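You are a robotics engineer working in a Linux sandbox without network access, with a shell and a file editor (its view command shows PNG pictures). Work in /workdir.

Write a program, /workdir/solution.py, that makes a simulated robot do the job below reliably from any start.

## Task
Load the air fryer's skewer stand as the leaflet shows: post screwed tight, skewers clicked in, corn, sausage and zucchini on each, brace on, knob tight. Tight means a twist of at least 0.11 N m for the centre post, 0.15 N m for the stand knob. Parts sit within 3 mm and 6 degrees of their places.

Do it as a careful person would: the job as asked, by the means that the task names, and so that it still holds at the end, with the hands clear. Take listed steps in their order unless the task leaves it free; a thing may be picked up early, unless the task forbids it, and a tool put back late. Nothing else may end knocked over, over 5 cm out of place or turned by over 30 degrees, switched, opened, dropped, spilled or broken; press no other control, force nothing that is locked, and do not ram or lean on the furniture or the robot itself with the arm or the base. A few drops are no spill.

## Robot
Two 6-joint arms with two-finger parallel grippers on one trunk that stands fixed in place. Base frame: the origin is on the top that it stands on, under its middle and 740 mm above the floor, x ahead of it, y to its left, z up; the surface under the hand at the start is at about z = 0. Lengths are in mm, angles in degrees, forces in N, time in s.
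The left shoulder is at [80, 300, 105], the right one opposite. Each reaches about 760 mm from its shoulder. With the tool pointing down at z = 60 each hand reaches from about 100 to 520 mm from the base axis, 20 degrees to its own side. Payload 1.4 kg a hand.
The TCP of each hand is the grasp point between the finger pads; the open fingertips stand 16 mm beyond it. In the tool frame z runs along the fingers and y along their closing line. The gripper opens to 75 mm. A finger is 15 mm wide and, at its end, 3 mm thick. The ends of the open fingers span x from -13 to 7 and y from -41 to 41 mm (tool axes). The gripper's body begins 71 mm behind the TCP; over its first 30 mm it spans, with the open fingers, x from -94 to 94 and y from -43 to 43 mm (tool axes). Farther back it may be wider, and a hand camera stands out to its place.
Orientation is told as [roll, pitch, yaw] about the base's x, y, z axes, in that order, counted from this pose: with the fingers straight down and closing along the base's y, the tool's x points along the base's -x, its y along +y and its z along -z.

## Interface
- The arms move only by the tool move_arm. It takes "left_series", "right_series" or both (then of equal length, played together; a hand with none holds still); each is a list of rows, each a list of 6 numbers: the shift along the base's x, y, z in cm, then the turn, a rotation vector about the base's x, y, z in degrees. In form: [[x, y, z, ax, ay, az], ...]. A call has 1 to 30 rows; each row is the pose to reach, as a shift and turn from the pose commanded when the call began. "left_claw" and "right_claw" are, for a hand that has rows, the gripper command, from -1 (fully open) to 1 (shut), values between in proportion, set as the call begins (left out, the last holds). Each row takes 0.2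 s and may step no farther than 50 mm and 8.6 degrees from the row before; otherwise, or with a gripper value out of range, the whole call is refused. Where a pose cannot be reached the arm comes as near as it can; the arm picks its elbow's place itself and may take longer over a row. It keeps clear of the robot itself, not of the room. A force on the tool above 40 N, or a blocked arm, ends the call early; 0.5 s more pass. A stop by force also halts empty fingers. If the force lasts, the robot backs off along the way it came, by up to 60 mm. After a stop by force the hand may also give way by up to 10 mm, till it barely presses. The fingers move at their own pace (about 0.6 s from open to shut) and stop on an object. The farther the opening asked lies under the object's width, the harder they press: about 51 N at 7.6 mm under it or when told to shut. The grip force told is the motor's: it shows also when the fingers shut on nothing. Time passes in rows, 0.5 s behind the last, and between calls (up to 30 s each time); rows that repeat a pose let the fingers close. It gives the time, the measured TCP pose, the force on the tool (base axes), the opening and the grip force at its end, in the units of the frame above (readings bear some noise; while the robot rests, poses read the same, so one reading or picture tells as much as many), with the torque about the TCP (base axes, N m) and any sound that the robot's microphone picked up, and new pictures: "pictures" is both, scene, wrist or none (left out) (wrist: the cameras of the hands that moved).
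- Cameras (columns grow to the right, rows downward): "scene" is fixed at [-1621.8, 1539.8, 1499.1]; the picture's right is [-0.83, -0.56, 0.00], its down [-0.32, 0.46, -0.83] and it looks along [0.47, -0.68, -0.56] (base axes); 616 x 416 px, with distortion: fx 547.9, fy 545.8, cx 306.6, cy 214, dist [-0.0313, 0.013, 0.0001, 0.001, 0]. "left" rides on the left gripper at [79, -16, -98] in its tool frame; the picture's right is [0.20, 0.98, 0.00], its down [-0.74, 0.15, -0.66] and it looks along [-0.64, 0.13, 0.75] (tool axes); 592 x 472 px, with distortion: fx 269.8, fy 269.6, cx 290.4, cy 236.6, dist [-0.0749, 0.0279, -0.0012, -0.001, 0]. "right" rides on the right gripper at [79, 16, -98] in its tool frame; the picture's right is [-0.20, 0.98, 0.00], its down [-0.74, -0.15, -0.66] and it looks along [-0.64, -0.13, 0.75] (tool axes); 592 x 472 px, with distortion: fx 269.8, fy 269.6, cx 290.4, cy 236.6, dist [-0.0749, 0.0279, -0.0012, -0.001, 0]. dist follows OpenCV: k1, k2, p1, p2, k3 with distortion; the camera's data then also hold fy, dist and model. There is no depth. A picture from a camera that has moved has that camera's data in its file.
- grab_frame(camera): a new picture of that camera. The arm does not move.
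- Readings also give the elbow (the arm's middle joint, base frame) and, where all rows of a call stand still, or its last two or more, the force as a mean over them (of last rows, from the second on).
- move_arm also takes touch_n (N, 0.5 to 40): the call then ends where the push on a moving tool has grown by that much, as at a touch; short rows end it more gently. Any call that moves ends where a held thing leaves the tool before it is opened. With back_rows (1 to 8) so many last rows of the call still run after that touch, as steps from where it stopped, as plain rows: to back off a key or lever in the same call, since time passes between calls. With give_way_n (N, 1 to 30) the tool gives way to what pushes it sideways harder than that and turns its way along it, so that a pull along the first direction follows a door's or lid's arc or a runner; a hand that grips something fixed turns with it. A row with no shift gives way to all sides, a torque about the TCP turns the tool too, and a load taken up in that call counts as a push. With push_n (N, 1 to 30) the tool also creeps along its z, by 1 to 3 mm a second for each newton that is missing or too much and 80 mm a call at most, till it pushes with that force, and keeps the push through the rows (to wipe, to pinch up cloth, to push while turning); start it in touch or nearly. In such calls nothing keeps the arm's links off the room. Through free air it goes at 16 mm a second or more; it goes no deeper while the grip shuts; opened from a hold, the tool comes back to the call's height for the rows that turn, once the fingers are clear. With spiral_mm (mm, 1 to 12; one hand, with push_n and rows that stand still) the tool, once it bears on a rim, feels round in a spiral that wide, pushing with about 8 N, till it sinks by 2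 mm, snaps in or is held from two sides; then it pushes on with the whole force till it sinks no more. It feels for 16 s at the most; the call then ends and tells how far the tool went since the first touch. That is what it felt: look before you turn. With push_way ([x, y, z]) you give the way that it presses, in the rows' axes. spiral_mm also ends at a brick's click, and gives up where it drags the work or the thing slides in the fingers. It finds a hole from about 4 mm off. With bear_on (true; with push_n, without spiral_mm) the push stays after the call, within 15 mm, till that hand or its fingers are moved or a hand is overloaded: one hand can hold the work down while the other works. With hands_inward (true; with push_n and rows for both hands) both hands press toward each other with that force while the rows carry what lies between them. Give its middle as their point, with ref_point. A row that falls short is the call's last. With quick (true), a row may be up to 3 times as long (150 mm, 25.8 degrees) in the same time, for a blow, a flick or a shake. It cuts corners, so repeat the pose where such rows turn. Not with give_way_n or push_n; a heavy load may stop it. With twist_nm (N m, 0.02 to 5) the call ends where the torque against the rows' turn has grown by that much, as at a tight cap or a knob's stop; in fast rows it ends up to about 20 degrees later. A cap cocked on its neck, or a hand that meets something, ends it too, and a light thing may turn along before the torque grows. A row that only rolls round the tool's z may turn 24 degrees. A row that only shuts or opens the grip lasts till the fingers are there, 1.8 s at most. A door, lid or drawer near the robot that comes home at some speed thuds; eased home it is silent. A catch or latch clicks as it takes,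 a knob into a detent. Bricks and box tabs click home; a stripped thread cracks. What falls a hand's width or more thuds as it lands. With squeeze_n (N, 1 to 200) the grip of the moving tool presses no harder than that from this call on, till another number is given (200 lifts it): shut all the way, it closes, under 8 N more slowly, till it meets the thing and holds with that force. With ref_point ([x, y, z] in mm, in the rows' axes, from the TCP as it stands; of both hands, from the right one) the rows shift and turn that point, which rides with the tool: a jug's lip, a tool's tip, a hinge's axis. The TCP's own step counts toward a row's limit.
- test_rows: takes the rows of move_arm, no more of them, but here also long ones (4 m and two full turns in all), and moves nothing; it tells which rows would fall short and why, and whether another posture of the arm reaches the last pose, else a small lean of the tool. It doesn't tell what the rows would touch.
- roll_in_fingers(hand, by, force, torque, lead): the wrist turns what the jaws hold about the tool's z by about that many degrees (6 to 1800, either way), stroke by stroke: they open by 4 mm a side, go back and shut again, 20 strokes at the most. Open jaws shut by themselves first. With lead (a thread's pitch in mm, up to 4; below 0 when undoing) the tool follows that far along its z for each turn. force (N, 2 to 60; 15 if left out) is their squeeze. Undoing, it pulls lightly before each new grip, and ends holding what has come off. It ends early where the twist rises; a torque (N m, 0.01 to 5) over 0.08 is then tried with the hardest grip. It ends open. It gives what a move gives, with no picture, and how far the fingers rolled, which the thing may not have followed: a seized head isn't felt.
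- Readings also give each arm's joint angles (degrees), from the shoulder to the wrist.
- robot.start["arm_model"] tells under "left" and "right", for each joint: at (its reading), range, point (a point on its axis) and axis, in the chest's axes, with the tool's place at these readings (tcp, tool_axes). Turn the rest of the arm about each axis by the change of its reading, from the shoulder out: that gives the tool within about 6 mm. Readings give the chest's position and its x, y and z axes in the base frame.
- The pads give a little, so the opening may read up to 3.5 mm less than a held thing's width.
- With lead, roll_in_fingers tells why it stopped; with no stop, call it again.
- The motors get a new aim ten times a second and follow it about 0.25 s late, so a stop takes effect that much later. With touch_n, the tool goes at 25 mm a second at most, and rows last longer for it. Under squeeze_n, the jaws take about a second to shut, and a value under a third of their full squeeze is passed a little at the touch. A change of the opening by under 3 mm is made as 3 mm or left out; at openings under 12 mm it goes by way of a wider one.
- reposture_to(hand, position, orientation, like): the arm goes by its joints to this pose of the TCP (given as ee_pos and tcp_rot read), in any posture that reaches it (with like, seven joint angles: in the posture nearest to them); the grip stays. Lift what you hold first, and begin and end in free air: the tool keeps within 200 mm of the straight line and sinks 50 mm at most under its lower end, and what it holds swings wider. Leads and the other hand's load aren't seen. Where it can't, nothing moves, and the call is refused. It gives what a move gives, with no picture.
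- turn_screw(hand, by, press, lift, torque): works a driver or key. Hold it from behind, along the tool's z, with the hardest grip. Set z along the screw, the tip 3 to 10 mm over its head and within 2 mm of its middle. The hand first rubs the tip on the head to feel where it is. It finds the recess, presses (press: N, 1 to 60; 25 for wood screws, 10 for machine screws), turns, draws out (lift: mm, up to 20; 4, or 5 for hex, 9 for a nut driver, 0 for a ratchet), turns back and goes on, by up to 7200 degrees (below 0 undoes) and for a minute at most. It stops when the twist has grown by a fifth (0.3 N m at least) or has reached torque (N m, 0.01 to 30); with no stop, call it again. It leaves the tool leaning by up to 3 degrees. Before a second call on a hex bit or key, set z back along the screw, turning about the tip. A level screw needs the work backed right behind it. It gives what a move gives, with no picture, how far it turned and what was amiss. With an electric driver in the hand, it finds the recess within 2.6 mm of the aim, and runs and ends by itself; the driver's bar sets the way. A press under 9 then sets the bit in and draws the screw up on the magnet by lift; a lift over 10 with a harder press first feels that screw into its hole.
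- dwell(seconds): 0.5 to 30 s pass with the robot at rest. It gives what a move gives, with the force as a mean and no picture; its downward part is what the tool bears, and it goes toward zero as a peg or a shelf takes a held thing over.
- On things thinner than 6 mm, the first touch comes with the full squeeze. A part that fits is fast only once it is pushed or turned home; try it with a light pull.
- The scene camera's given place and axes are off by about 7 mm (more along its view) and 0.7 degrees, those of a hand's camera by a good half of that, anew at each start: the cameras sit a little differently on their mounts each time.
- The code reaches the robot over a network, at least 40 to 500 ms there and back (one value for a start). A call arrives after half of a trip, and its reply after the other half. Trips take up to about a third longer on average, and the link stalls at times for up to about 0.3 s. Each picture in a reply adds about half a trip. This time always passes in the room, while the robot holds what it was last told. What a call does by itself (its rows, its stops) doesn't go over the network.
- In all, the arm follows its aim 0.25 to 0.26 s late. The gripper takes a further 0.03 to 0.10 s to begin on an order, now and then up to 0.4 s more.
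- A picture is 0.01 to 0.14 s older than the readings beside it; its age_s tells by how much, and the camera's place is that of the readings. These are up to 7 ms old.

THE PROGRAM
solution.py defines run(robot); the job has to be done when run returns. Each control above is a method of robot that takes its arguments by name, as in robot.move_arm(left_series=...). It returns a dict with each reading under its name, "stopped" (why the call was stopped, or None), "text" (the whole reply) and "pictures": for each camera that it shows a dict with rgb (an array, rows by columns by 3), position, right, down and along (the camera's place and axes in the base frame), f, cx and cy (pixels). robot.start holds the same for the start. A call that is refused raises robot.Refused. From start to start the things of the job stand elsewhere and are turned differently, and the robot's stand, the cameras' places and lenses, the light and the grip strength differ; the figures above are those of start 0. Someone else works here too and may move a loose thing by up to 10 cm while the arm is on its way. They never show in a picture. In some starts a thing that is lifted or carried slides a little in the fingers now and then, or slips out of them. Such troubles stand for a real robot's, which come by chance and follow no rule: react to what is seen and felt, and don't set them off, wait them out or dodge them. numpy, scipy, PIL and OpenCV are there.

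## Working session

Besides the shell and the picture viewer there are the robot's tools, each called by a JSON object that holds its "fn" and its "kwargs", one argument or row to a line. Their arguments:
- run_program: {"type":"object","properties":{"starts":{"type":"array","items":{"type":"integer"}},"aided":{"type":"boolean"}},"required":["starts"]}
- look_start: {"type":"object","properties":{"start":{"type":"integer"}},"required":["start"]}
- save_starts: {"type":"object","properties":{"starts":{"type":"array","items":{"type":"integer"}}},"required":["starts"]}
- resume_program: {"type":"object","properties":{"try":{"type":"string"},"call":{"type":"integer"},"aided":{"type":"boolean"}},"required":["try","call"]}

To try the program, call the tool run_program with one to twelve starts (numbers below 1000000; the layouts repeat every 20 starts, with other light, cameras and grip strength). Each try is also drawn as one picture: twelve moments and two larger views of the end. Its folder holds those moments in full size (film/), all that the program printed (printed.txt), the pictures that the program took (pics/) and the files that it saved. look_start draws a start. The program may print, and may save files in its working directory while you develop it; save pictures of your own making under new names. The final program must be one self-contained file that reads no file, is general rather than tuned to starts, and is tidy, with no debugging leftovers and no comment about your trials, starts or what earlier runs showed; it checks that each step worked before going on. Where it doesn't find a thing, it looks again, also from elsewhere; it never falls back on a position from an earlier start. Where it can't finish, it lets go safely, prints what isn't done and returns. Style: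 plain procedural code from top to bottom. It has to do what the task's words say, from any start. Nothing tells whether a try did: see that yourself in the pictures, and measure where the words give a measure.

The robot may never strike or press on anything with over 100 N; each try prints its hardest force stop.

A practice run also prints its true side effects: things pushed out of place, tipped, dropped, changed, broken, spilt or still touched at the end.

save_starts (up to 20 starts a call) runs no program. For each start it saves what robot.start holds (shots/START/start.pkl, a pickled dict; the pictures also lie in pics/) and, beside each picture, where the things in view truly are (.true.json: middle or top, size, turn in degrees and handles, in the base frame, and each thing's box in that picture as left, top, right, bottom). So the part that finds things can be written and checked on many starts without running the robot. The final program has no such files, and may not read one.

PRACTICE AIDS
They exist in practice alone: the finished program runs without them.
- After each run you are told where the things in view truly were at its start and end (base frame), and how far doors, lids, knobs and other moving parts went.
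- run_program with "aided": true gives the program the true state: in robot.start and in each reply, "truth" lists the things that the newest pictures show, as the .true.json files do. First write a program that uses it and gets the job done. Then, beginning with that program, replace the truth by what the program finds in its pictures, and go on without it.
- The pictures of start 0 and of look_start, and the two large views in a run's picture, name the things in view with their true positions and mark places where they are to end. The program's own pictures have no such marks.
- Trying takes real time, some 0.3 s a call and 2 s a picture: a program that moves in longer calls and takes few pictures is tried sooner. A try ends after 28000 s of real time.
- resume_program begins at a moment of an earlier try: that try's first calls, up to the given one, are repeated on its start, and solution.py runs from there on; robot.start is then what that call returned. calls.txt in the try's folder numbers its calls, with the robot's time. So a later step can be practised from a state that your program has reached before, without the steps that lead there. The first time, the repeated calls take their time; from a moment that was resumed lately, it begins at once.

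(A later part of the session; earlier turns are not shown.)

```bash
cd /workdir && cat src/50_survey.py
```

```text
# ---------------------------------------------------------------- finding the loose things

TABLE_HUE = np.array([0.2, 0.3])
COUNTS = {"corn": 3, "sausage": 3, "zucchini": 3, "knob": 1, "skewer": 3, "brace": 1, "post": 1}
MIDDLES = {"corn": 9, "sausage": 9, "zucchini": 9, "skewer": 16, "knob": 9, "brace": 6, "post": 72}
TONES = {"corn": (0.15, 0.66), "sausage": (0.5, 0.04), "zucchini": (-0.14, 0.35), "wood": (0.13, 0.19),
         "grey": (-0.05, -0.05), "blue": (-0.33, -0.43)}
BOARD_TOP, BOARD_CORNER = 10.0, 12.0
PLATE = np.array([50.0, 100.0])
RACKED = ("post", "skewer")
PROPPED = {"post": [(0, 0), (14, 2), (-14, 10)], "skewer": [(0, 0), (-16, 0), (-32, 0), (16, 14), (-10, 14)]}
RACK_SLOTS = np.array([[50.0, y, 13.0] for y in (-66, -22, 22, 66)])


def cover_mask(view, clouds):
    """The parts of a picture that some clouds of points cover."""
    mask = np.zeros(view.colour.shape[:2], np.uint8)
    for cloud in clouds:
        cloud = cloud[unit(cloud - view.pose[:3, 3]) @ view.pose[:3, 2] > 0.4]
        if len(cloud) > 2:
            cv2.fillConvexPoly(mask, cv2.convexHull(np.round(project(view, cloud)).astype(np.int32)), 1)
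    return cv2.dilate(mask, np.ones((5, 5), np.uint8)).astype(np.float32)


def colour_maps(views, covers, extra):
    """For each kind, where the table seen from above has its colour; and the points of these maps."""
    total, weights = 0, 1e-6
    for view in views:
        top, seen, points = top_view(view, np.log(view.colour + 6), (300, 0), 640, 20, 2.0)
        seen &= sample(cover_mask(view, covers), project(view, points)) < 0.5
        seen &= np.abs(points[..., 0] - 320) < 230 + extra
        wood = top[seen & (np.abs(top[..., 0] - top[..., 2] - 0.65) < 0.3)]
        if len(wood) > 500:
            weight = seen * unit(view.pose[:3, 3] - points)[..., 2].clip(0) ** 4
            total, weights = total + (top - np.median(wood, axis=0)) * weight[..., None], weights + weight
    colour = total / weights[..., None]
    tone = TABLE_HUE - np.diff(colour, axis=2)
    hue, depth = np.degrees(np.arctan2(tone[..., 1], tone[..., 0])), np.linalg.norm(tone, axis=2)
    dark = (colour.mean(2) < -0.35) & (depth < 0.3)
    greyness = ((0.33 - depth) / 0.15).clip(0, 1) * ~dark
    return {"corn": binary_fill_holes((np.abs(hue - 77) < 10) & (depth > 0.42)),
            "sausage": (np.abs(hue - 15) < 22) & (depth > 0.35),
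            "zucchini": (np.abs(hue - 108) < 22) & (depth > 0.22),
            "knob": dark, "skewer": dark, "brace": greyness > 0.85, "post": greyness}, points


def right_colour(views, thing, others):
    """Whether a piece of food shows its own colour, next to the gripper's grey; other things always do."""
    if thing.kind not in FOODS:
        return True
    points = 0.85 * cloud_of([thing]) + 0.15 * middle_of(thing)[:3, 3]
    colours = [np.ones((1, 3))]
    for view in views:
        pixels = project(view, points)[None]
        seen = in_picture(view, pixels) & (sample(hand_mask(view), pixels) < 0.5)
        for other in others:
            seen &= ~behind_thing(view.pose[:3, 3], points, other, 1.0)
        grey = view.colour[cv2.erode(hand_mask(view), np.ones((25, 25))) > 0.5].mean(0)
        colours.append((sample(view.colour, pixels)[seen] + 6) / grey)
    tone = np.median(-np.diff(np.log(np.vstack(colours)), axis=1), axis=0)
    return min(TONES, key=lambda name: np.linalg.norm(tone - TONES[name])) == thing.kind


def blobs(mask, points, radius, count):
    """The middles of the clearest patches of about some radius that are not yet accounted for."""
    mask = cv2.morphologyEx(mask.astype(np.float32), cv2.MORPH_TOPHAT, np.ones((35, 35)))
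    for thing in job.things:
        if thing.kind in (*COUNTS, "dish"):
            for x, y, _ in (carry(thing.pose, SHAPES[thing.kind].edges[:, :3]) - points[0, 0]) / 2:
                cv2.circle(mask, (round(x), round(y)), 4, 0, -1)
    score = cv2.GaussianBlur(mask, (0, 0), radius / 3.5) - 0.8 * cv2.GaussianBlur(mask, (0, 0), radius)
    spots = []
    while len(spots) < count and score.max() > 0.2:
        spots.append(points[np.unravel_index(score.argmax(), score.shape)] * [1, 1, 0])
        score[np.linalg.norm(points[..., :2] - spots[-1][:2], axis=2) < 25] = 0
    return spots


def best_views(views, place, count=4):
    def worth(view):
        pixels = project(view, place + ring(8) * 25)[None]
        ray = view.pose[:3, 3] - place
        seen = (in_picture(view, pixels) & (sample(hand_mask(view), pixels) < 0.5)).mean()
        return seen * ray[2] / (ray @ ray) * (unit(ray) @ view.pose[:3, 2] < -0.5)

    views = sorted(views, key=worth)[-count:]
    return [view for view in views if worth(view) >= 0.3 * worth(views[-1])]


def off_board(place):
    """How far a place lies outside the nearest board's rounded edge, and which way is out."""
    ways = [np.array([900.0, 0, 0])]
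    for board in known("vegetable board") + known("skewer board"):
        local = carry(inverse(board.pose), place)
        excess = (np.abs(local) - SHAPES[board.kind].slabs[0][1] + BOARD_CORNER).clip(1e-3)
        ways.append(board.pose[:3, :3] @ (np.sign(local) * excess * [1, 1, 0]))
    way = min(ways, key=np.linalg.norm)
    return np.linalg.norm(way) - BOARD_CORNER, unit(way)


def rack_slots():
    return [slot for board in known("skewer board") for slot in carry(board.pose, RACK_SLOTS)]


def off_dish(place):
    return np.linalg.norm((place - job.dish.pose[:3, 3])[:2]) - SHAPES["dish"].radius


def in_dish(thing):
    return off_dish(middle_of(thing)[:3, 3]) < SHAPES[thing.kind].radius


def ground_at(place):
    return BOARD_TOP if off_board(place)[0] < 0 else DISH_FLOOR * (off_dish(place) < -5)


def lowest_point(thing):
    return min(cloud_of([thing]), key=lambda point: point[2])


def resting_poses(kind, spot):
    """The ways in which a thing may rest with its middle at a spot: standing, perched on something, or lying.

    Each is its manner, its pose, and the least and the greatest distance off the board at which it is possible.
    """
    radius, middle = SHAPES[kind].radius, MIDDLES[kind]
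    distance, outward = off_board(spot)
    ground, anywhere = ground_at(spot), (-np.inf, np.inf)

    def placed(height, axes):
        return frame([*spot[:2], height], axes) @ frame(-middle * UP)

    def leaning(base, tilt, way):
        height = radius * np.sin(np.radians(tilt)) + middle * np.cos(np.radians(tilt))
        return placed(base + height, turn(tilt * cross(UP, way)))

    if kind == "brace":
        return [("standing", placed(ground + middle, turn(heading * UP)), *anywhere) for heading in range(0, 120, 6)]
    if kind in RACKED:
        standing, perched = [(placed(RACK_SLOTS[0, 2] + middle, np.eye(3)), *anywhere)], []
    else:
        standing = [(leaning(BOARD_TOP, 0, outward), -np.inf, 0), (leaning(ground, 0, outward), radius, np.inf)]
        for tilt in range(12, 40, 4):
            sine, cosine = np.sin(np.radians(tilt)), np.cos(np.radians(tilt))
            overhang = (BOARD_TOP / sine - radius) * cosine + middle * sine
            if BOARD_TOP / sine < 2.2 * radius:
                standing.append((leaning(0, tilt, outward), overhang, overhang))
        perched = [leaning(SOCKET_TOP - 1 if off_dish(spot) < radius else ground + FOOD_HEIGHT, 0, outward)]
        perched += [leaning(ground, tilt, way) for tilt in (18, 32, 46) for way in ring(12)]
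    headings = range(0, 180, 20) if kind in FOODS else range(0, 360, 20 if kind == "knob" else 10)
    flat = [placed(ground + radius + rest, turn(heading * UP) @ turn([0, pitch, 0]) @ lying(kind))
            for heading in headings for pitch, rest in PROPPED.get(kind, [(0, 0)])]
    return ([("standing", pose, least, most) for pose, least, most in standing if least - 10 < distance < most + 10]
            + [("perched", pose, *anywhere) for pose in perched] + [("lying", pose, *anywhere) for pose in flat])


def lying(kind):
    return turn([0, {"post": 87, "skewer": 96}.get(kind, 90), 0])


def middle_of(thing):
    return thing.pose @ frame(MIDDLES.get(thing.kind, 0) * UP)


def distance_to(thing, place):
    return np.linalg.norm(middle_of(thing)[:3, 3] - place)


def fallen(thing):
    return thing.kind in RACKED and lean(thing.pose) > 40


def turned_like(thing, pose):
    """Of the poses that look the same as the thing's, the one nearest to a given pose."""
    headings = range(0, 360, 120 if thing.kind == "brace" else 1)
    return max((stepped(thing.pose, [0, 0, 0, 0, 0, heading]) for heading in headings),
               key=lambda alike: np.trace(alike[:3, :3].T @ pose[:3, :3]))


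def along_edges(rod):
    """The share of a rod's length that runs along the edges of the dish, the boards and the leaflet."""
    flats = [thing for thing in job.things if thing.kind not in COUNTS]
    edges = np.vstack([carry(thing.pose, SHAPES[thing.kind].edges[:, :3]) for thing in flats])
    shaft = carry(rod.pose, line(20 * UP, 90 * UP, spacing=7)[:, :3])
    return np.mean(np.linalg.norm((shaft[:, None] - edges)[..., :2], axis=2).min(1) < 8)


def doubt(thing):
    """What is taken off the match of a thing that rests in an unusual manner."""
    if thing.kind not in RACKED:
        return {"standing": 0, "perched": 0 if in_dish(thing) else 0.06, "lying": 0.06}[thing.manner]
    off_rack = np.linalg.norm((rack_slots() - middle_of(thing)[:3, 3])[:, :2], axis=1).min()
    return 0.1 * (off_rack < 10) + 0.4 * max(along_edges(thing) - 0.5, 0) if fallen(thing) else 0.1 * (off_rack > 18)


def refined(views, rough, others, sway):
    """A better match near a thing's pose: turned and shifted on its ground, and tipped by up to sway."""
    thing, turns = make_thing(rough.kind, rough.pose, rough.manner), grid(sway, sway, 8 * (sway == 0), step=4)
    search(views, [thing], grid(4, 4, 0.7 * sway, step=2), turns, 1.5, others, frame(middle_of(thing)[:3, 3]))
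    spread = np.array([3, 3, 0.01, 0.01, 0.01, 3]) + sway / np.array([np.inf, np.inf, 4, 3, 3, np.inf])
    fit(views, [thing], spread, frame(middle_of(thing)[:3, 3]), others=others)
    thing.pose = turned_like(thing, rough.pose)
    thing.score = slide(views, thing, 4, 1, others) - doubt(thing)
    return thing


def try_poses(views, kind, spot, reach, step, others, like=None):
    """Things of a kind in all resting poses, or those like one thing's, each at its best within reach of a spot."""
    trials = [make_thing(kind, frame(spot))]
    for manner, pose, least, most in resting_poses(kind, spot):
        if like is None or manner == like.manner and np.trace(pose[:3, :3].T @ like.pose[:3, :3]) > 2.4:
            thing = make_thing(kind, pose, manner)
            thing.score = slide(views, thing, reach, step, others) - doubt(thing)
            distance = off_board(middle_of(thing)[:3, 3])[0]
            thing.score -= 0.005 * max(0, least - distance - 1, distance - most - 1) ** 1.5
            trials.append(thing)
    return sorted(trials, key=lambda thing: -thing.score)


def locate(views, kind, spot, reach, others):
    """The thing of some kind that best explains the pictures within reach of a spot."""
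    views, others = best_views(views, spot), [other for other in others if distance_to(other, spot) < 150]
    rough, finalists = try_poses(views, kind, spot, reach, 3, others), []
    for first in {thing.manner: thing for thing in rough[::-1]}.values():
        if first.score > rough[0].score - 0.12:
            thing = try_poses(views, kind, middle_of(first)[:3, 3], 5, 1, others, first)[0]
            if kind == "brace" or lean(thing.pose) > 3 or thing.manner == "perched" or in_dish(thing):
                level = refined(views, thing, others, 0)
                tipped = refined(views, level, others, 12)
                sunk = ground_at(lowest_point(tipped)) - lowest_point(tipped)[2]
                thing = tipped if tipped.score > level.score + 0.03 and sunk < 4 else level
            finalists.append(thing)
    best = max(finalists, key=lambda thing: thing.score)
    best.score *= right_colour(views, best, others)
    return best


def find_flat(views, kind, spots, reach):
    """Notes the board or the leaflet where it best matches the pictures within reach of some spots."""
    trials = [make_thing(kind, frame(spot)) for spot in spots]
    trials.sort(key=lambda thing: -search(views, [thing], grid(reach, reach, 0, step=5), grid(0, 0, 16, step=4), 3.0))
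    for thing in trials[:5]:
        search(views, [thing], grid(8, 8, 0, step=2), grid(0, 0, 3, step=1), 1.5)
        fit(views, [thing], [4, 4, 0.1, 0.01, 0.01, 2])
        thing.score = match(views, [thing], np.zeros((1, 3)), 2.0)[0]
    best = max(trials, key=lambda thing: thing.score)
    if best.score > 0.2 or not known(kind):
        job.things = [other for other in job.things if other.kind != kind] + [best]


def known(kind):
    return [thing for thing in job.things if thing.kind == kind and not thing.mounted]


def find_loose(views, kind, spots, mask, points):
    """Notes as many things of a kind as are still to be mounted, from the spots that match best in shape and colour."""
    wanted = COUNTS[kind] - sum(thing.kind == kind for thing in job.things)
    found, others = [], [thing for thing in job.things if thing.kind in (*COUNTS, "dish")]
    for spot in spots:
        if sum(thing.score > 0.5 for thing in found) < wanted:
            thing = locate(views, kind, spot, 60 if kind == "brace" else 12, job.things)
            inside = np.linalg.norm(points[..., :2] - middle_of(thing)[:2, 3], axis=2) < min(SHAPES[kind].radius, 13)
            thing.score *= min(0.5 + mask[inside].sum() / (inside.sum() + 1), 1)
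            log("found", kind, round(thing.score, 2), middle_of(thing)[:3, 3], round(lean(thing.pose)))
            found = sorted(found + [thing], key=lambda thing: -thing.score)
            found = [thing for k, thing in enumerate(found) if has_room(thing, found[:k] + others)]
    found.sort(key=lambda thing: -thing.score - 0.15 * (thing.score > 0.3 and thing.manner == "standing"))
    job.things += [thing for thing in found if thing.score > 0.25][:wanted]


def has_room(thing, others):
    """Whether a thing's place is clear of some others and of the plates that the arms stand on."""
    middle = middle_of(thing)[:3, 3]
    return (all(distance_to(other, middle) > (20 if fallen(thing) else 15) for other in others)
            and all(np.any(np.abs(middle - arm.points[0])[:2] > PLATE + 10) for arm in job.arms))


def read_table(views, extra=0):
    """Notes the leaflet, the boards and all loose things that the pictures show."""
    find_flat(views, "leaflet", [450, 0, 0] + grid(0, 180, 0, step=90), 50)
    for arm, kind in ((job.right, "vegetable board"), (job.left, "skewer board")):
        spots = [300, arm.sign * 260, 0] + grid(90, 90, 0, step=90)
        find_flat([view for view in views if view.arm is arm], kind, spots, 50)
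    covers = [cloud_of([thing]) for thing in job.things if thing.kind in (*COUNTS, "leaflet")]
    covers += [grid(*PLATE, 0, step=50) + arm.points[0] * [1, 1, 0] for arm in job.arms]
    maps, points = colour_maps(views, covers, extra)
    for kind in COUNTS:
        spots = {"post": rack_slots()[:1], "skewer": rack_slots()[1:]}.get(kind, [])
        spots += [middle_of(thing)[:3, 3] for thing in job.last_seen if thing.kind == kind]
        spots += blobs(maps[kind], points, 12 if kind == "brace" else SHAPES[kind].radius, 14)
        find_loose(views, kind, [spot * [1, 1, 0] for spot in spots], maps[kind], points)
        racked = [thing.pose[:3, 3] for thing in known("skewer") if not fallen(thing)]
        if kind == "skewer" and len(racked) == 3:
            find_flat(views, "skewer board", [np.mean(racked, axis=0) - RACK_SLOTS[2]], 15)
    note("survey", views, job.things)


def forget_loose():
    """Strikes the loose things from the notes; their places remain as the first ones to look at."""
    job.last_seen = [thing for thing in job.things if not thing.mounted and thing.kind in (*COUNTS, "unseen")]
    job.things = [thing for thing in job.things if thing not in job.last_seen]


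def survey(extra=0):
    """Looks the table over with both hands, some extra way beyond the boards; gives the pictures."""
    views = []
    for arm in job.arms[::-1]:
        park(other_arm(arm))
        middle = np.array([290, job.dish.pose[1, 3] + arm.sign * 260, 15])
        views += scan(arm, middle + grid(175 + extra, 250 + extra, 0, step=25), 7 + extra // 25)
    job.things = [thing for thing in job.things if thing.kind != "unseen"]
    read_table(views, extra)
    return views
```

```bash
cd /workdir && cat src/60_handle.py
```

```text
# ---------------------------------------------------------------- choosing a grip

PAD = np.array([-1.0, 0.0, 8.0])
TIPS = np.array([FINGER_FRONT[0], FINGER_BACK[0]]) * [1, 0, 1]
PARTS = {
    "post": Record(tip=62.0, elsewhere=0, width=22.0, spare=14, squeeze=200, sway=3.0, seat=8.0, entry=10.0),
    "skewer": Record(tip=25.0, elsewhere=-30, width=3.6, spare=18, squeeze=200, sway=0.2, seat=8.0, entry=10.0),
    "corn": Record(tip=4.0, elsewhere=8, width=43.0, spare=14, squeeze=6, sway=0.4, seat=30.0, entry=74.0),
    "sausage": Record(tip=4.0, elsewhere=8, width=33.0, spare=14, squeeze=6, sway=0.4, seat=48.0, entry=56.0),
    "zucchini": Record(tip=4.0, elsewhere=8, width=39.0, spare=14, squeeze=6, sway=0.4, seat=66.0, entry=38.0),
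    "brace": Record(tip=4.5, elsewhere=0, width=26.0, spare=12, squeeze=200, sway=3.0, seat=90.0, entry=24.0),
    "knob": Record(tip=4.0, elsewhere=8, width=30.0, spare=14, squeeze=200, sway=0.5, seat=102.0, entry=12.0),
}
TIGHT = {"post": 0.11, "knob": 0.15}
FASTENED = ("skewer", *TIGHT)
HEADINGS = np.arange(0, 360, 10)
LOOK_HEIGHT = 45.0


def grip_pose(heading, tilt, tip):
    """The tool's pose in a thing's own frame, with the fingertips at some height on it."""
    axes = tool_axes(heading, tilt)
    return frame((tip - ((TIPS - PAD) @ axes[2]).min()) * UP - axes @ PAD, axes)


def grip_on(thing, heading, tilt, higher=0):
    """The tool's pose in a thing's own frame; a lying rod is pinched high up, with the fingertips on the ground."""
    if not fallen(thing):
        return grip_pose(heading, tilt, PARTS[thing.kind].tip + higher)
    tool = thing.pose @ grip_pose(heading, tilt, PARTS["post"].tip + higher)
    tips = carry(tool, TIPS)
    return inverse(thing.pose) @ shifted(tool, np.clip(ground_at(tips[0]) + 2 - tips[:, 2].min(), 0, 8.5) * UP)


def firm(kind, grip):
    """Whether a grip is good enough to press or screw a thing home."""
    return carry(inverse(grip), PAD)[2] < PARTS[kind].tip + 16 and (kind not in TIGHT or lean(grip) > 135)


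def in_seat(thing, seat):
    step = step_between(job.dish.pose @ seat, thing.pose)
    return np.hypot(*step[:2]) < 5 and step[2] < PARTS[thing.kind].entry and lean(thing.pose) < 15


def rate_line(arm, tool, length, solids, around, ease=1.0):
    """How good a straight way up from a tool pose is: its clearance, cut down near the joints' limits."""
    rating = 15.0
    for height in np.linspace(length, 0, 2 + int(length / 20)):
        pose = shifted(tool, height * UP)
        angles = solve(arm, pose)
        if angles is None:
            return -np.inf
        rating = min(rating, clearance(pose, solids, around, ease), 2 * joint_room(arm, angles) - 3, angles[2] - 25)
        if rating < 0:
            break
    return rating - 0.01 * abs(angles[5])


def rate_seat(arm, kind, seat, grip):
    """How well the hand can bring a thing to its seat, with the thing turned by each of the HEADINGS."""
    part = PARTS[kind]
    solids = hand_solids(arm, part.width + 10)
    around = surroundings(arm, [thing for thing in known(kind) if in_seat(thing, seat)])
    return np.array([rate_line(arm, stepped(job.dish.pose @ seat, [0, 0, 7, 0, 0, heading]) @ inverse(grip),
                               part.entry + 13, solids, around) for heading in HEADINGS])


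def rate_mounting(arm, kind, seat, grip):
    """Like rate_seat, but a thing that is to be screwed with this grip needs room for a quarter turn."""
    ratings = rate_seat(arm, kind, seat, grip)
    return np.min([np.roll(ratings, k) for k in range(9 if kind in TIGHT and firm(kind, grip) else 1)], axis=0)


def rate_headings(arm, thing, seat, tilt):
    """How well a thing can be seated if it is gripped at some tilt and at each of the HEADINGS."""
    ratings = rate_mounting(arm, thing.kind, seat, inverse(grip_on(thing, 0, tilt)))
    return np.tile(ratings.reshape(3, -1).max(0), 3) if thing.kind == "brace" else np.full(len(HEADINGS), ratings.max())


def plan_grips(arm, thing, seat):
    """The grips with which the arm can take a thing and, if given a seat, seat it; each after its rating."""
    part, plans = PARTS[thing.kind], []
    solids, around = hand_solids(arm, part.width + part.spare), surroundings(arm, [thing])
    if seat is not None:
        ways = product(range(60, 71, 5) if fallen(thing) else range(-20, 61, 10), [0])
    else:
        ways = product(range(-130, 131, 5), {0, part.elsewhere if fallen(thing) or lean(thing.pose) < 60 else 0})
    for tilt, higher in ways:
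        limits = np.full(len(HEADINGS), 15.0) if seat is None else rate_headings(arm, thing, seat, tilt)
        for heading, limit in zip(HEADINGS[limits > 0], limits[limits > 0]):
            tool = grip_on(thing, heading, tilt, higher)
            taking = rate_line(arm, thing.pose @ tool, LOOK_HEIGHT, solids, around, 3.5)
            if taking > 0 and (not fallen(thing) or abs((thing.pose @ tool)[2, 1]) < 0.1):
                rating = np.sqrt(taking * limit) - 0.08 * abs(tilt - 10) - 2 * bool(higher)
                plans.append((rating + job.random.normal(0, 0.5 * job.attempt), thing, inverse(tool)))
    return plans


def free_spots(arm):
    """Places on the table or on a board with room for the held thing, the best first."""
    radius = 55 if arm.held.kind in RACKED else SHAPES[arm.held.kind].radius
    cloud = np.vstack([cloud_of([thing for thing in job.things if thing is not arm.held]), job.fixed])
    cloud, handy, spots = cloud[cloud[:, 2] > BOARD_TOP + 2], np.array([270, arm.sign * 220, 0]), []
    for spot in handy + grid(100, 260, 0, step=20):
        edge, room = abs(off_board(spot)[0]) - radius, np.linalg.norm((cloud - spot)[:, :2], axis=1).min() - radius
        if edge > 0 and room > 15 and off_dish(spot) > radius:
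            worth = min(room, edge + 30, 50) + 1.5 * ground_at(spot) - 0.1 * np.linalg.norm(spot - handy)
            spots.append((worth, spot + ground_at(spot) * UP))
    return [spot for _, spot in sorted(spots, key=lambda entry: -entry[0])]


def plan_setting_down(arm, spot):
    """The tool's best pose to leave the held thing at a spot and the pose that the thing will rest in, or None.

    A rod is laid so that it can be taken at a slant; other things are left so that they tip upright.
    """
    kind, plans = arm.held.kind, [(0, None)]
    solids, around = hand_solids(arm, PARTS[kind].width + 10), surroundings(arm)
    level, centred = lying(kind) if kind in RACKED else np.eye(3), frame(-SHAPES[kind].height / 2 * UP)
    tilts = [0] if kind in RACKED else range(-40, 41, 20)
    for heading, tilt, flip in product(HEADINGS, tilts, (0, 180) if kind in FOODS else (0,)):
        left, resting = [make_thing(kind, frame(spot, turn(heading * UP) @ axes) @ centred)
                         for axes in (level @ turn((flip + tilt) * arm.grip[1, :3]), level)]
        for thing in (left, resting):
            thing.pose = shifted(thing.pose, (spot - lowest_point(thing))[2] * UP)
        tools = [left.pose @ inverse(arm.grip)] + [resting.pose @ grip_on(resting, 0, 60)] * (kind in RACKED)
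        rating = min(rate_line(arm, shifted(tool, 2 * UP), LOOK_HEIGHT, solids, around, 3.5) for tool in tools)
        plans.append((rating * (1 - 0.012 * abs(tilt)) * lean(tools[0]) / 180, (tools[0], resting.pose)))
    return max(plans, key=lambda plan: plan[0])[1]


# ---------------------------------------------------------------- picking things up

def glide(arm, start, end, pace):
    """Moves the tool along a straight line with its joints kept loose. False if it was stopped."""
    postures = straight(arm, start, end, pace)
    expect(postures is not None, f"the {arm.side} arm cannot reach that far")
    return play(arm, wiggled(postures[:-1], 2.3, 2.3) + postures[-1:])


def holds(arm):
    return arm.held is not None and opening(arm) > 1.3


def descent(arm, goal, inward):
    """The outermost postures of the hand's way down to a pose, had that been some way nearer to the arm's foot."""
    goal = shifted(goal, inward * unit((arm.points[0] - goal[:3, 3]) * [1, 1, 0]))
    postures = straight(arm, shifted(goal, LOOK_HEIGHT * UP), goal, 12)
    return postures and wiggled(np.repeat(postures, 2, axis=0), 2.5, 2.5)


def next_up(kind, seat):
    """The things of a kind to choose from: one that is in the seat, else for the first attempts one that has fallen."""
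    things = known(kind)
    expect(things, f"no {kind} is to be seen")
    strays = [thing for thing in things if thing.manner != "standing" or off_dish(thing.pose[:3, 3]) < 0]
    return [thing for thing in things if in_seat(thing, seat)] or job.attempt < 3 and strays or things


def approach(kind, seat):
    """Takes an open hand over the thing of that kind that it can grip best; gives the arm, the thing and the grip.

    If no grip will do for the seat, it picks one with which the thing can be moved to a better place.
    """
    part, things = PARTS[kind], next_up(kind, seat)
    for inward, direct, arm in product((6, 0), (True, False), job.arms[::-1] if kind in FOODS else job.arms):
        park(other_arm(arm))
        plans = [plan for thing in things if direct or fallen(thing) or kind not in RACKED
                 for plan in plan_grips(arm, thing, seat if direct else None)]
        set_opening(arm, part.width + part.spare)
        for rating, thing, grip in sorted(plans, key=lambda plan: -plan[0])[:300]:
            goal = thing.pose @ inverse(grip)
            if travel(arm, solve(arm, shifted(goal, LOOK_HEIGHT * UP)), 4, descent(arm, goal, inward)):
                log("plan", arm.side, kind, direct, inward, round(rating, 1), "tilt", round(180 - lean(grip)), "of", len(plans))
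                arm.direct = direct
                return arm, thing, grip
    raise Setback(f"no hand can get to the {kind}")


def look_closely(arm, thing, seat):
    """Finds the thing under the hand afresh; tells how many times the usual error it lies off its noted pose."""
    view, noted = take_view(arm), make_thing(thing.kind, thing.pose, thing.manner)
    others, planned = [other for other in job.things if other is not thing], thing.pose
    if in_seat(thing, seat):
        expect(measure_stand(view) > 0.4, "the stand is not where it was")
        seen = locate_in_seat([view], thing.kind, seat, others)
    else:
        seen = locate([view], thing.kind, middle_of(thing)[:3, 3], 15, others)
        noted.score = slide([view], noted, 15, 1, others) * right_colour([view], noted, others)
        seen = noted if noted.score > seen.score - 0.05 else seen
    sway = 3 if lean(seen.pose) > 1 else 0.4
    share = fit([view], [seen], [3, 3, 1, sway, sway, 3], middle_of(seen), others=others)
    note("seen", view, [seen], share, seen.score, seen is noted)
    expect(share > 0.3 and seen.score > 0.25, f"the {thing.kind} is not where it was")
    thing.pose, thing.manner = turned_like(seen, planned), seen.manner
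    change = step_between(planned, thing.pose)
    return max(np.linalg.norm(change[:3]) / 10, np.linalg.norm(change[3:]) / 6)


def hover(kind, seat):
    """Brings an open hand over a thing that it has seen there and can get down to; gives the arm, thing and goal."""
    for leeway in (1, 1, 2.5):
        arm, thing, grip = approach(kind, seat)
        error = look_closely(arm, thing, seat)
        goal = thing.pose @ inverse(grip)
        if error < leeway and descent(arm, goal, 0) and allowed(arm, descent(arm, goal, 0)):
            return arm, thing, goal
    raise Setback(f"no grip on the {kind} holds up to a close look")


def take_hold(kind, seat):
    """Grips a thing of that kind where it is; gives the arm."""
    part = PARTS[kind]
    arm, thing, goal = hover(kind, seat)
    expect(glide(arm, tool_pose(arm), goal, 5), f"the hand was stopped beside the {kind}")
    settle(arm, goal, 1.5)
    expect(np.linalg.norm(tool_pose(arm)[:3, 3] - goal[:3, 3]) < 6, f"the hand does not get down beside the {kind}")
    if fallen(thing) and kind == "skewer":
        glide(arm, goal, shifted(goal, -6 * UP), 1)
    set_opening(arm, 0, part.squeeze)
    call("dwell", seconds=0.5)
    log("gripped", step_between(goal, tool_pose(arm)), state(arm))
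    if abs(opening(arm) - part.width + 0.8) > 1.3 + 0.07 * part.width:
        set_opening(arm, part.width + part.spare)
        raise Setback(f"the fingers missed the {kind}")
    arm.held, arm.source = thing, tool_pose(arm)
    arm.grip, arm.sway = inverse(arm.source) @ thing.pose, 3.0 if lean(thing.pose) > 3 else part.sway
    return arm


def lift(arm, seat):
    """Takes the thing straight up; a long one that slides down in the fingers is lifted that much more."""
    thing, height = arm.held, 35.0
    if in_seat(thing, seat):
        height = PARTS[thing.kind].entry + 15 - offset_from(arm, seat)[2]
    expect(glide(arm, arm.source, shifted(arm.source, height * UP), 3) and holds(arm), f"the {thing.kind} did not come up")
    if thing.kind in RACKED and not fallen(thing):
        view = take_view(arm)
        thing.pose = view.tool @ arm.grip
        sunk = (thing.pose - locate_in_hand([view], thing, arm.sway).pose)[2, 3]
        note("lifted", view, [thing], sunk)
        if sunk > 8:
            arm.grip, arm.source = inverse(view.tool) @ shifted(thing.pose, -sunk * UP), shifted(arm.source, sunk * UP)
            rise(arm, sunk)


def let_go(arm):
    """Opens the fingers and takes the hand straight up, over the top of the stand."""
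    thing = arm.held
    thing.pose = tool_pose(arm) @ arm.grip
    set_opening(arm, PARTS[thing.kind].width + 10)
    arm.held = arm.grip = None
    rise(arm, max(132 - tool_pose(arm)[2, 3], 25))


def set_down(arm, goal):
    """Leaves the held thing where the tool has some pose. False if the hand cannot get there."""
    if not any(travel(arm, solve(arm, shifted(goal, height * UP)), 2, descent(arm, goal, 0)) for height in (35, 70, 110)):
        return False
    glide(arm, tool_pose(arm), shifted(goal, 15 * UP), 3)
    settle(arm, shifted(goal, 15 * UP))
    glide(arm, tool_pose(arm), shifted(goal, -2 * UP), 0.8)
    let_go(arm)
    return True


def set_aside(arm):
    """Leaves the held thing at a free place, from where it is easily taken again."""
    thing = arm.held
    park(other_arm(arm))
    for spot in free_spots(arm)[:30]:
        plan = plan_setting_down(arm, spot)
        if plan and set_down(arm, plan[0]):
            thing.pose, thing.manner = plan[1], "lying" if thing.kind in RACKED else "standing"
            log("set aside", thing.kind, spot)
            return
    raise Setback(f"there is no place to set the {thing.kind} down")


def put_back(arm):
    """Sets the held thing down where it was taken from, or else right below."""
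    if not set_down(arm, arm.source):
        height = cloud_of([make_thing(arm.held.kind, tool_pose(arm) @ arm.grip)])[:, 2].min()
        glide(arm, tool_pose(arm), shifted(tool_pose(arm), -height * UP), 2)
        let_go(arm)


# ---------------------------------------------------------------- lining a held thing up with its seat

def stand():
    return [job.dish] + [thing for thing in job.things if thing.mounted]


def measure_stand(view):
    """Finds the stand in a picture, near where it was; gives the share of its outline seen."""
    others = [thing for thing in job.things if thing not in stand()]
    level = frame([*job.dish.pose[:2, 3], 0], turn([0, 0, heading_of(job.dish.pose)]))
    for step in (1.0, 2.5):
        move_things(stand(), level @ inverse(job.dish.pose))
        search([view], stand(), grid(6 * step, 6 * step, 3, step=step), grid(0, 0, 3 * step, step=1.5), step, others)
        share = fit([view], stand(), [3, 3, 2, 0.4, 0.4, 3], None, (3, 2, 2), others)
        if share > 0.45:
            break
    return share


def place_by_stand(view):
    """Moves a picture's camera so that it shows the stand where that is noted; gives the picture."""
    before = job.dish.pose
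    share = measure_stand(view)
    note("side stand", view, stand(), share)
    motion = before @ inverse(job.dish.pose)
    move_things(stand(), motion)
    view.pose, view.tool = motion @ view.pose, motion @ view.tool
    expect(share > 0.4, f"the {view.arm.side} hand does not see the stand")
    return view


def find_stand(arm):
    """Looks for the stand, which may have been moved."""
    for view in scan(arm, job.dish.pose[:3, 3] + grid(160, 160, 0, step=40), 5):
        place = spot_dish(view, job.dish.pose[:3, 3], 130)
        if place is not None:
            move_things(stand(), frame(place - job.dish.pose[:3, 3]))
            search([view], stand(), grid(8, 8, 0, step=2), grid(0, 0, 56, step=4), 2.0)
            if measure_stand(view) > 0.5:
                return
    raise Setback("the stand is not to be seen")


def locate_in_seat(views, kind, seat, others):
    """The thing of some kind that best explains the pictures at a seat or on its way down to it."""
    thing = make_thing(kind, job.dish.pose @ seat)
    shifts = np.arange(-5, PARTS[kind].entry + 2)[:, None, None] * UP + grid(1, 1, 0, step=1)
    spins = grid(0, 0, 58 * (kind == "brace"), step=2)
    thing.score = search(views, [thing], shifts.reshape(-1, 3), spins, others=others)
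    thing.score *= right_colour(views, thing, others)
    return thing


def watch(watcher, thing, sight, hands=(), postures=()):
    """Sets a hand where it sees a thing at the stand across some line of sight.

    It has to see past the hands (each a pose and solids) and leave the other arm room for the postures.
    """
    points = cloud_of([thing])
    points = np.vstack([carry(job.dish.pose, ring(12) * 90 + 16 * UP), points[::len(points) // 24]])
    eyes, middle = watcher.cameras[:, :3, 3], points[12:].mean(0)
    sharp = sharpness(watcher, points, 0)
    for tool, solids in hands:
        sharp *= ~behind_hand(eyes, points, tool, solids)
    for other in stand():
        sharp *= ~behind_thing(eyes, points, other)
    across = np.linalg.norm(np.cross(unit(middle - eyes), unit(sight)), axis=1)
    steep = np.clip(2 * unit(eyes - job.dish.pose[:3, 3])[:, 2], 0, 1)
    scores = sharp[:, 12:].mean(1) * (sharp[:, :12] > 0).mean(1) * across * steep ** 2
    for _ in range(8):
        index = go_to_best(watcher, scores * job.random.uniform(0.8, 1, len(eyes)), 35)
        if not postures or allowed(other_arm(watcher), postures, "other arm"):
            break
        scores[np.linalg.norm(eyes - eyes[index], axis=1) < 50] = 0


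def locate_in_hand(views, thing, sway):
    """The held thing as it best explains the pictures: about where it was, unless it has clearly slid."""
    across = views[0].tool[:3, 1]
    along = unit(cross(across, thing.pose[:3, 2]))
    axes = np.array([along, across, cross(along, across)])
    pivot, others = frame(carry(views[0].tool, PAD), axes.T), [other for other in job.things if other is not thing]
    still, slid = make_thing(thing.kind, thing.pose), make_thing(thing.kind, thing.pose)
    loose = sway if thing.kind == "skewer" else 3.0
    turns, reach = grid(0, 5.5 * loose, 16 * (thing.kind == "brace"), step=4), (12, 2, 16)
    if thing.kind in RACKED:
        slid.pose, reach = stepped(slid.pose, [0, 0, -16, 0, 0, 0]), (4, 2, 32)
    search(views, [slid], grid(*reach, step=2) @ axes, turns, 1.5, others, pivot)
    for trial, sway in ((still, sway), (slid, loose)):
        search(views, [trial], grid(5, 2, 7, step=1.0) @ axes, grid(0, 2 * sway, 0, step=2), 1.0, others, pivot)
        trial.share = fit(views, [trial], [2, 1, 2, sway / 3, sway, 3], pivot, (3, 2, 2), others)
        trial.score = match(views, [trial], np.zeros((1, 3)), others=others)[0]
    log("hold", thing.kind, round(still.score, 2), round(slid.score, 2), step_between(still.pose, slid.pose))
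    return slid if slid.score > still.score + 0.06 else still


def measure_hold(arm):
    """Finds the stand, and how the held thing sits between the fingers, in pictures from both hands."""
    thing, view = arm.held, take_view(arm)
    expect(holds(arm), f"the {thing.kind} slipped out of the fingers")
    thing.pose = view.tool @ arm.grip
    share = measure_stand(view)
    note("own stand", view, stand(), share)
    expect(share > 0.4, "the stand is not where it was")
    side_view = take_view(other_arm(arm))
    side_view.beyond = [(view.tool, hand_solids(arm, opening(arm)))]
    seen = locate_in_hand([view, place_by_stand(side_view)], thing, arm.sway)
    thing.pose = seen.pose
    note("held", [view, side_view], [thing], seen.share, seen.score)
    expect(seen.share > 0.41 and seen.score > 0.15, f"the {thing.kind} is not seen in the fingers")
    log("slid", thing.kind, step_between(arm.grip, inverse(view.tool) @ thing.pose))
    arm.grip = inverse(view.tool) @ thing.pose


def holding_at(arm, seat, height, heading=0.0):
    """The tool's pose that has the held thing at some height over its seat."""
    return stepped(job.dish.pose @ seat, [0, 0, height, 0, 0, heading]) @ inverse(arm.grip)


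def offset_from(arm, seat):
    return step_between(job.dish.pose @ seat, tool_pose(arm) @ arm.grip)


def in_sight(arm, seat, heading):
    """The share of the held thing's foot that the stand leaves in its own camera's view, just over the seat."""
    tool, cloud = holding_at(arm, seat, PARTS[arm.held.kind].entry + 5, heading), SHAPES[arm.held.kind].cloud
    eye, points = (tool @ arm.mount)[:3, 3], carry(tool @ arm.grip, cloud[cloud[:, 2] < 23])
    return 1 - np.any([behind_thing(eye, points, other, 3) for other in stand()], axis=0).mean()


def line_up(arm, seat):
    """Carries the held thing over its seat and has the other hand watch.

    Gives the seat, turned as suits the hand, or None if there is no room for the hand with this grip.
    """
    kind, part = arm.held.kind, PARTS[arm.held.kind]
    park(other_arm(arm))
    ratings = rate_mounting(arm, kind, seat, arm.grip)
    if kind == "brace":
        ratings[HEADINGS % 120 > 0] = -np.inf
    ratings *= [0.1 + in_sight(arm, seat, heading) for heading in HEADINGS]
    if ratings.max() <= 0:
        return None
    seat = stepped(seat, [0, 0, 0, 0, 0, HEADINGS[ratings.argmax()]])
    expect(travel(arm, solve(arm, holding_at(arm, seat, part.entry + 20)), 5), f"the {kind} did not get to the stand")
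    tool = holding_at(arm, seat, part.entry + 8)
    held, hand = make_thing(kind, tool @ arm.grip), (tool, hand_solids(arm, opening(arm)))
    lowest = [solve(arm, shifted(tool, aside - 25 * UP), 0.5) for aside in ring(6) * 20]
    watch(other_arm(arm), held, (middle_of(held) - tool @ arm.mount)[:3, 3], [hand],
          [angles for angles in lowest if angles is not None])
    return seat


def aim(arm, seat):
    """Measures and corrects until the held thing hangs just over the seat."""
    for _ in range(5):
        measure_hold(arm)
        goal = holding_at(arm, seat, PARTS[arm.held.kind].entry + 5)
        change = step_between(tool_pose(arm), goal)
        log("offset", offset_from(arm, seat), "change", change)
        settle(arm, goal)
        if np.linalg.norm(change[:3]) < 3.5 and np.linalg.norm(change[3:]) < 1.5:
            break
```

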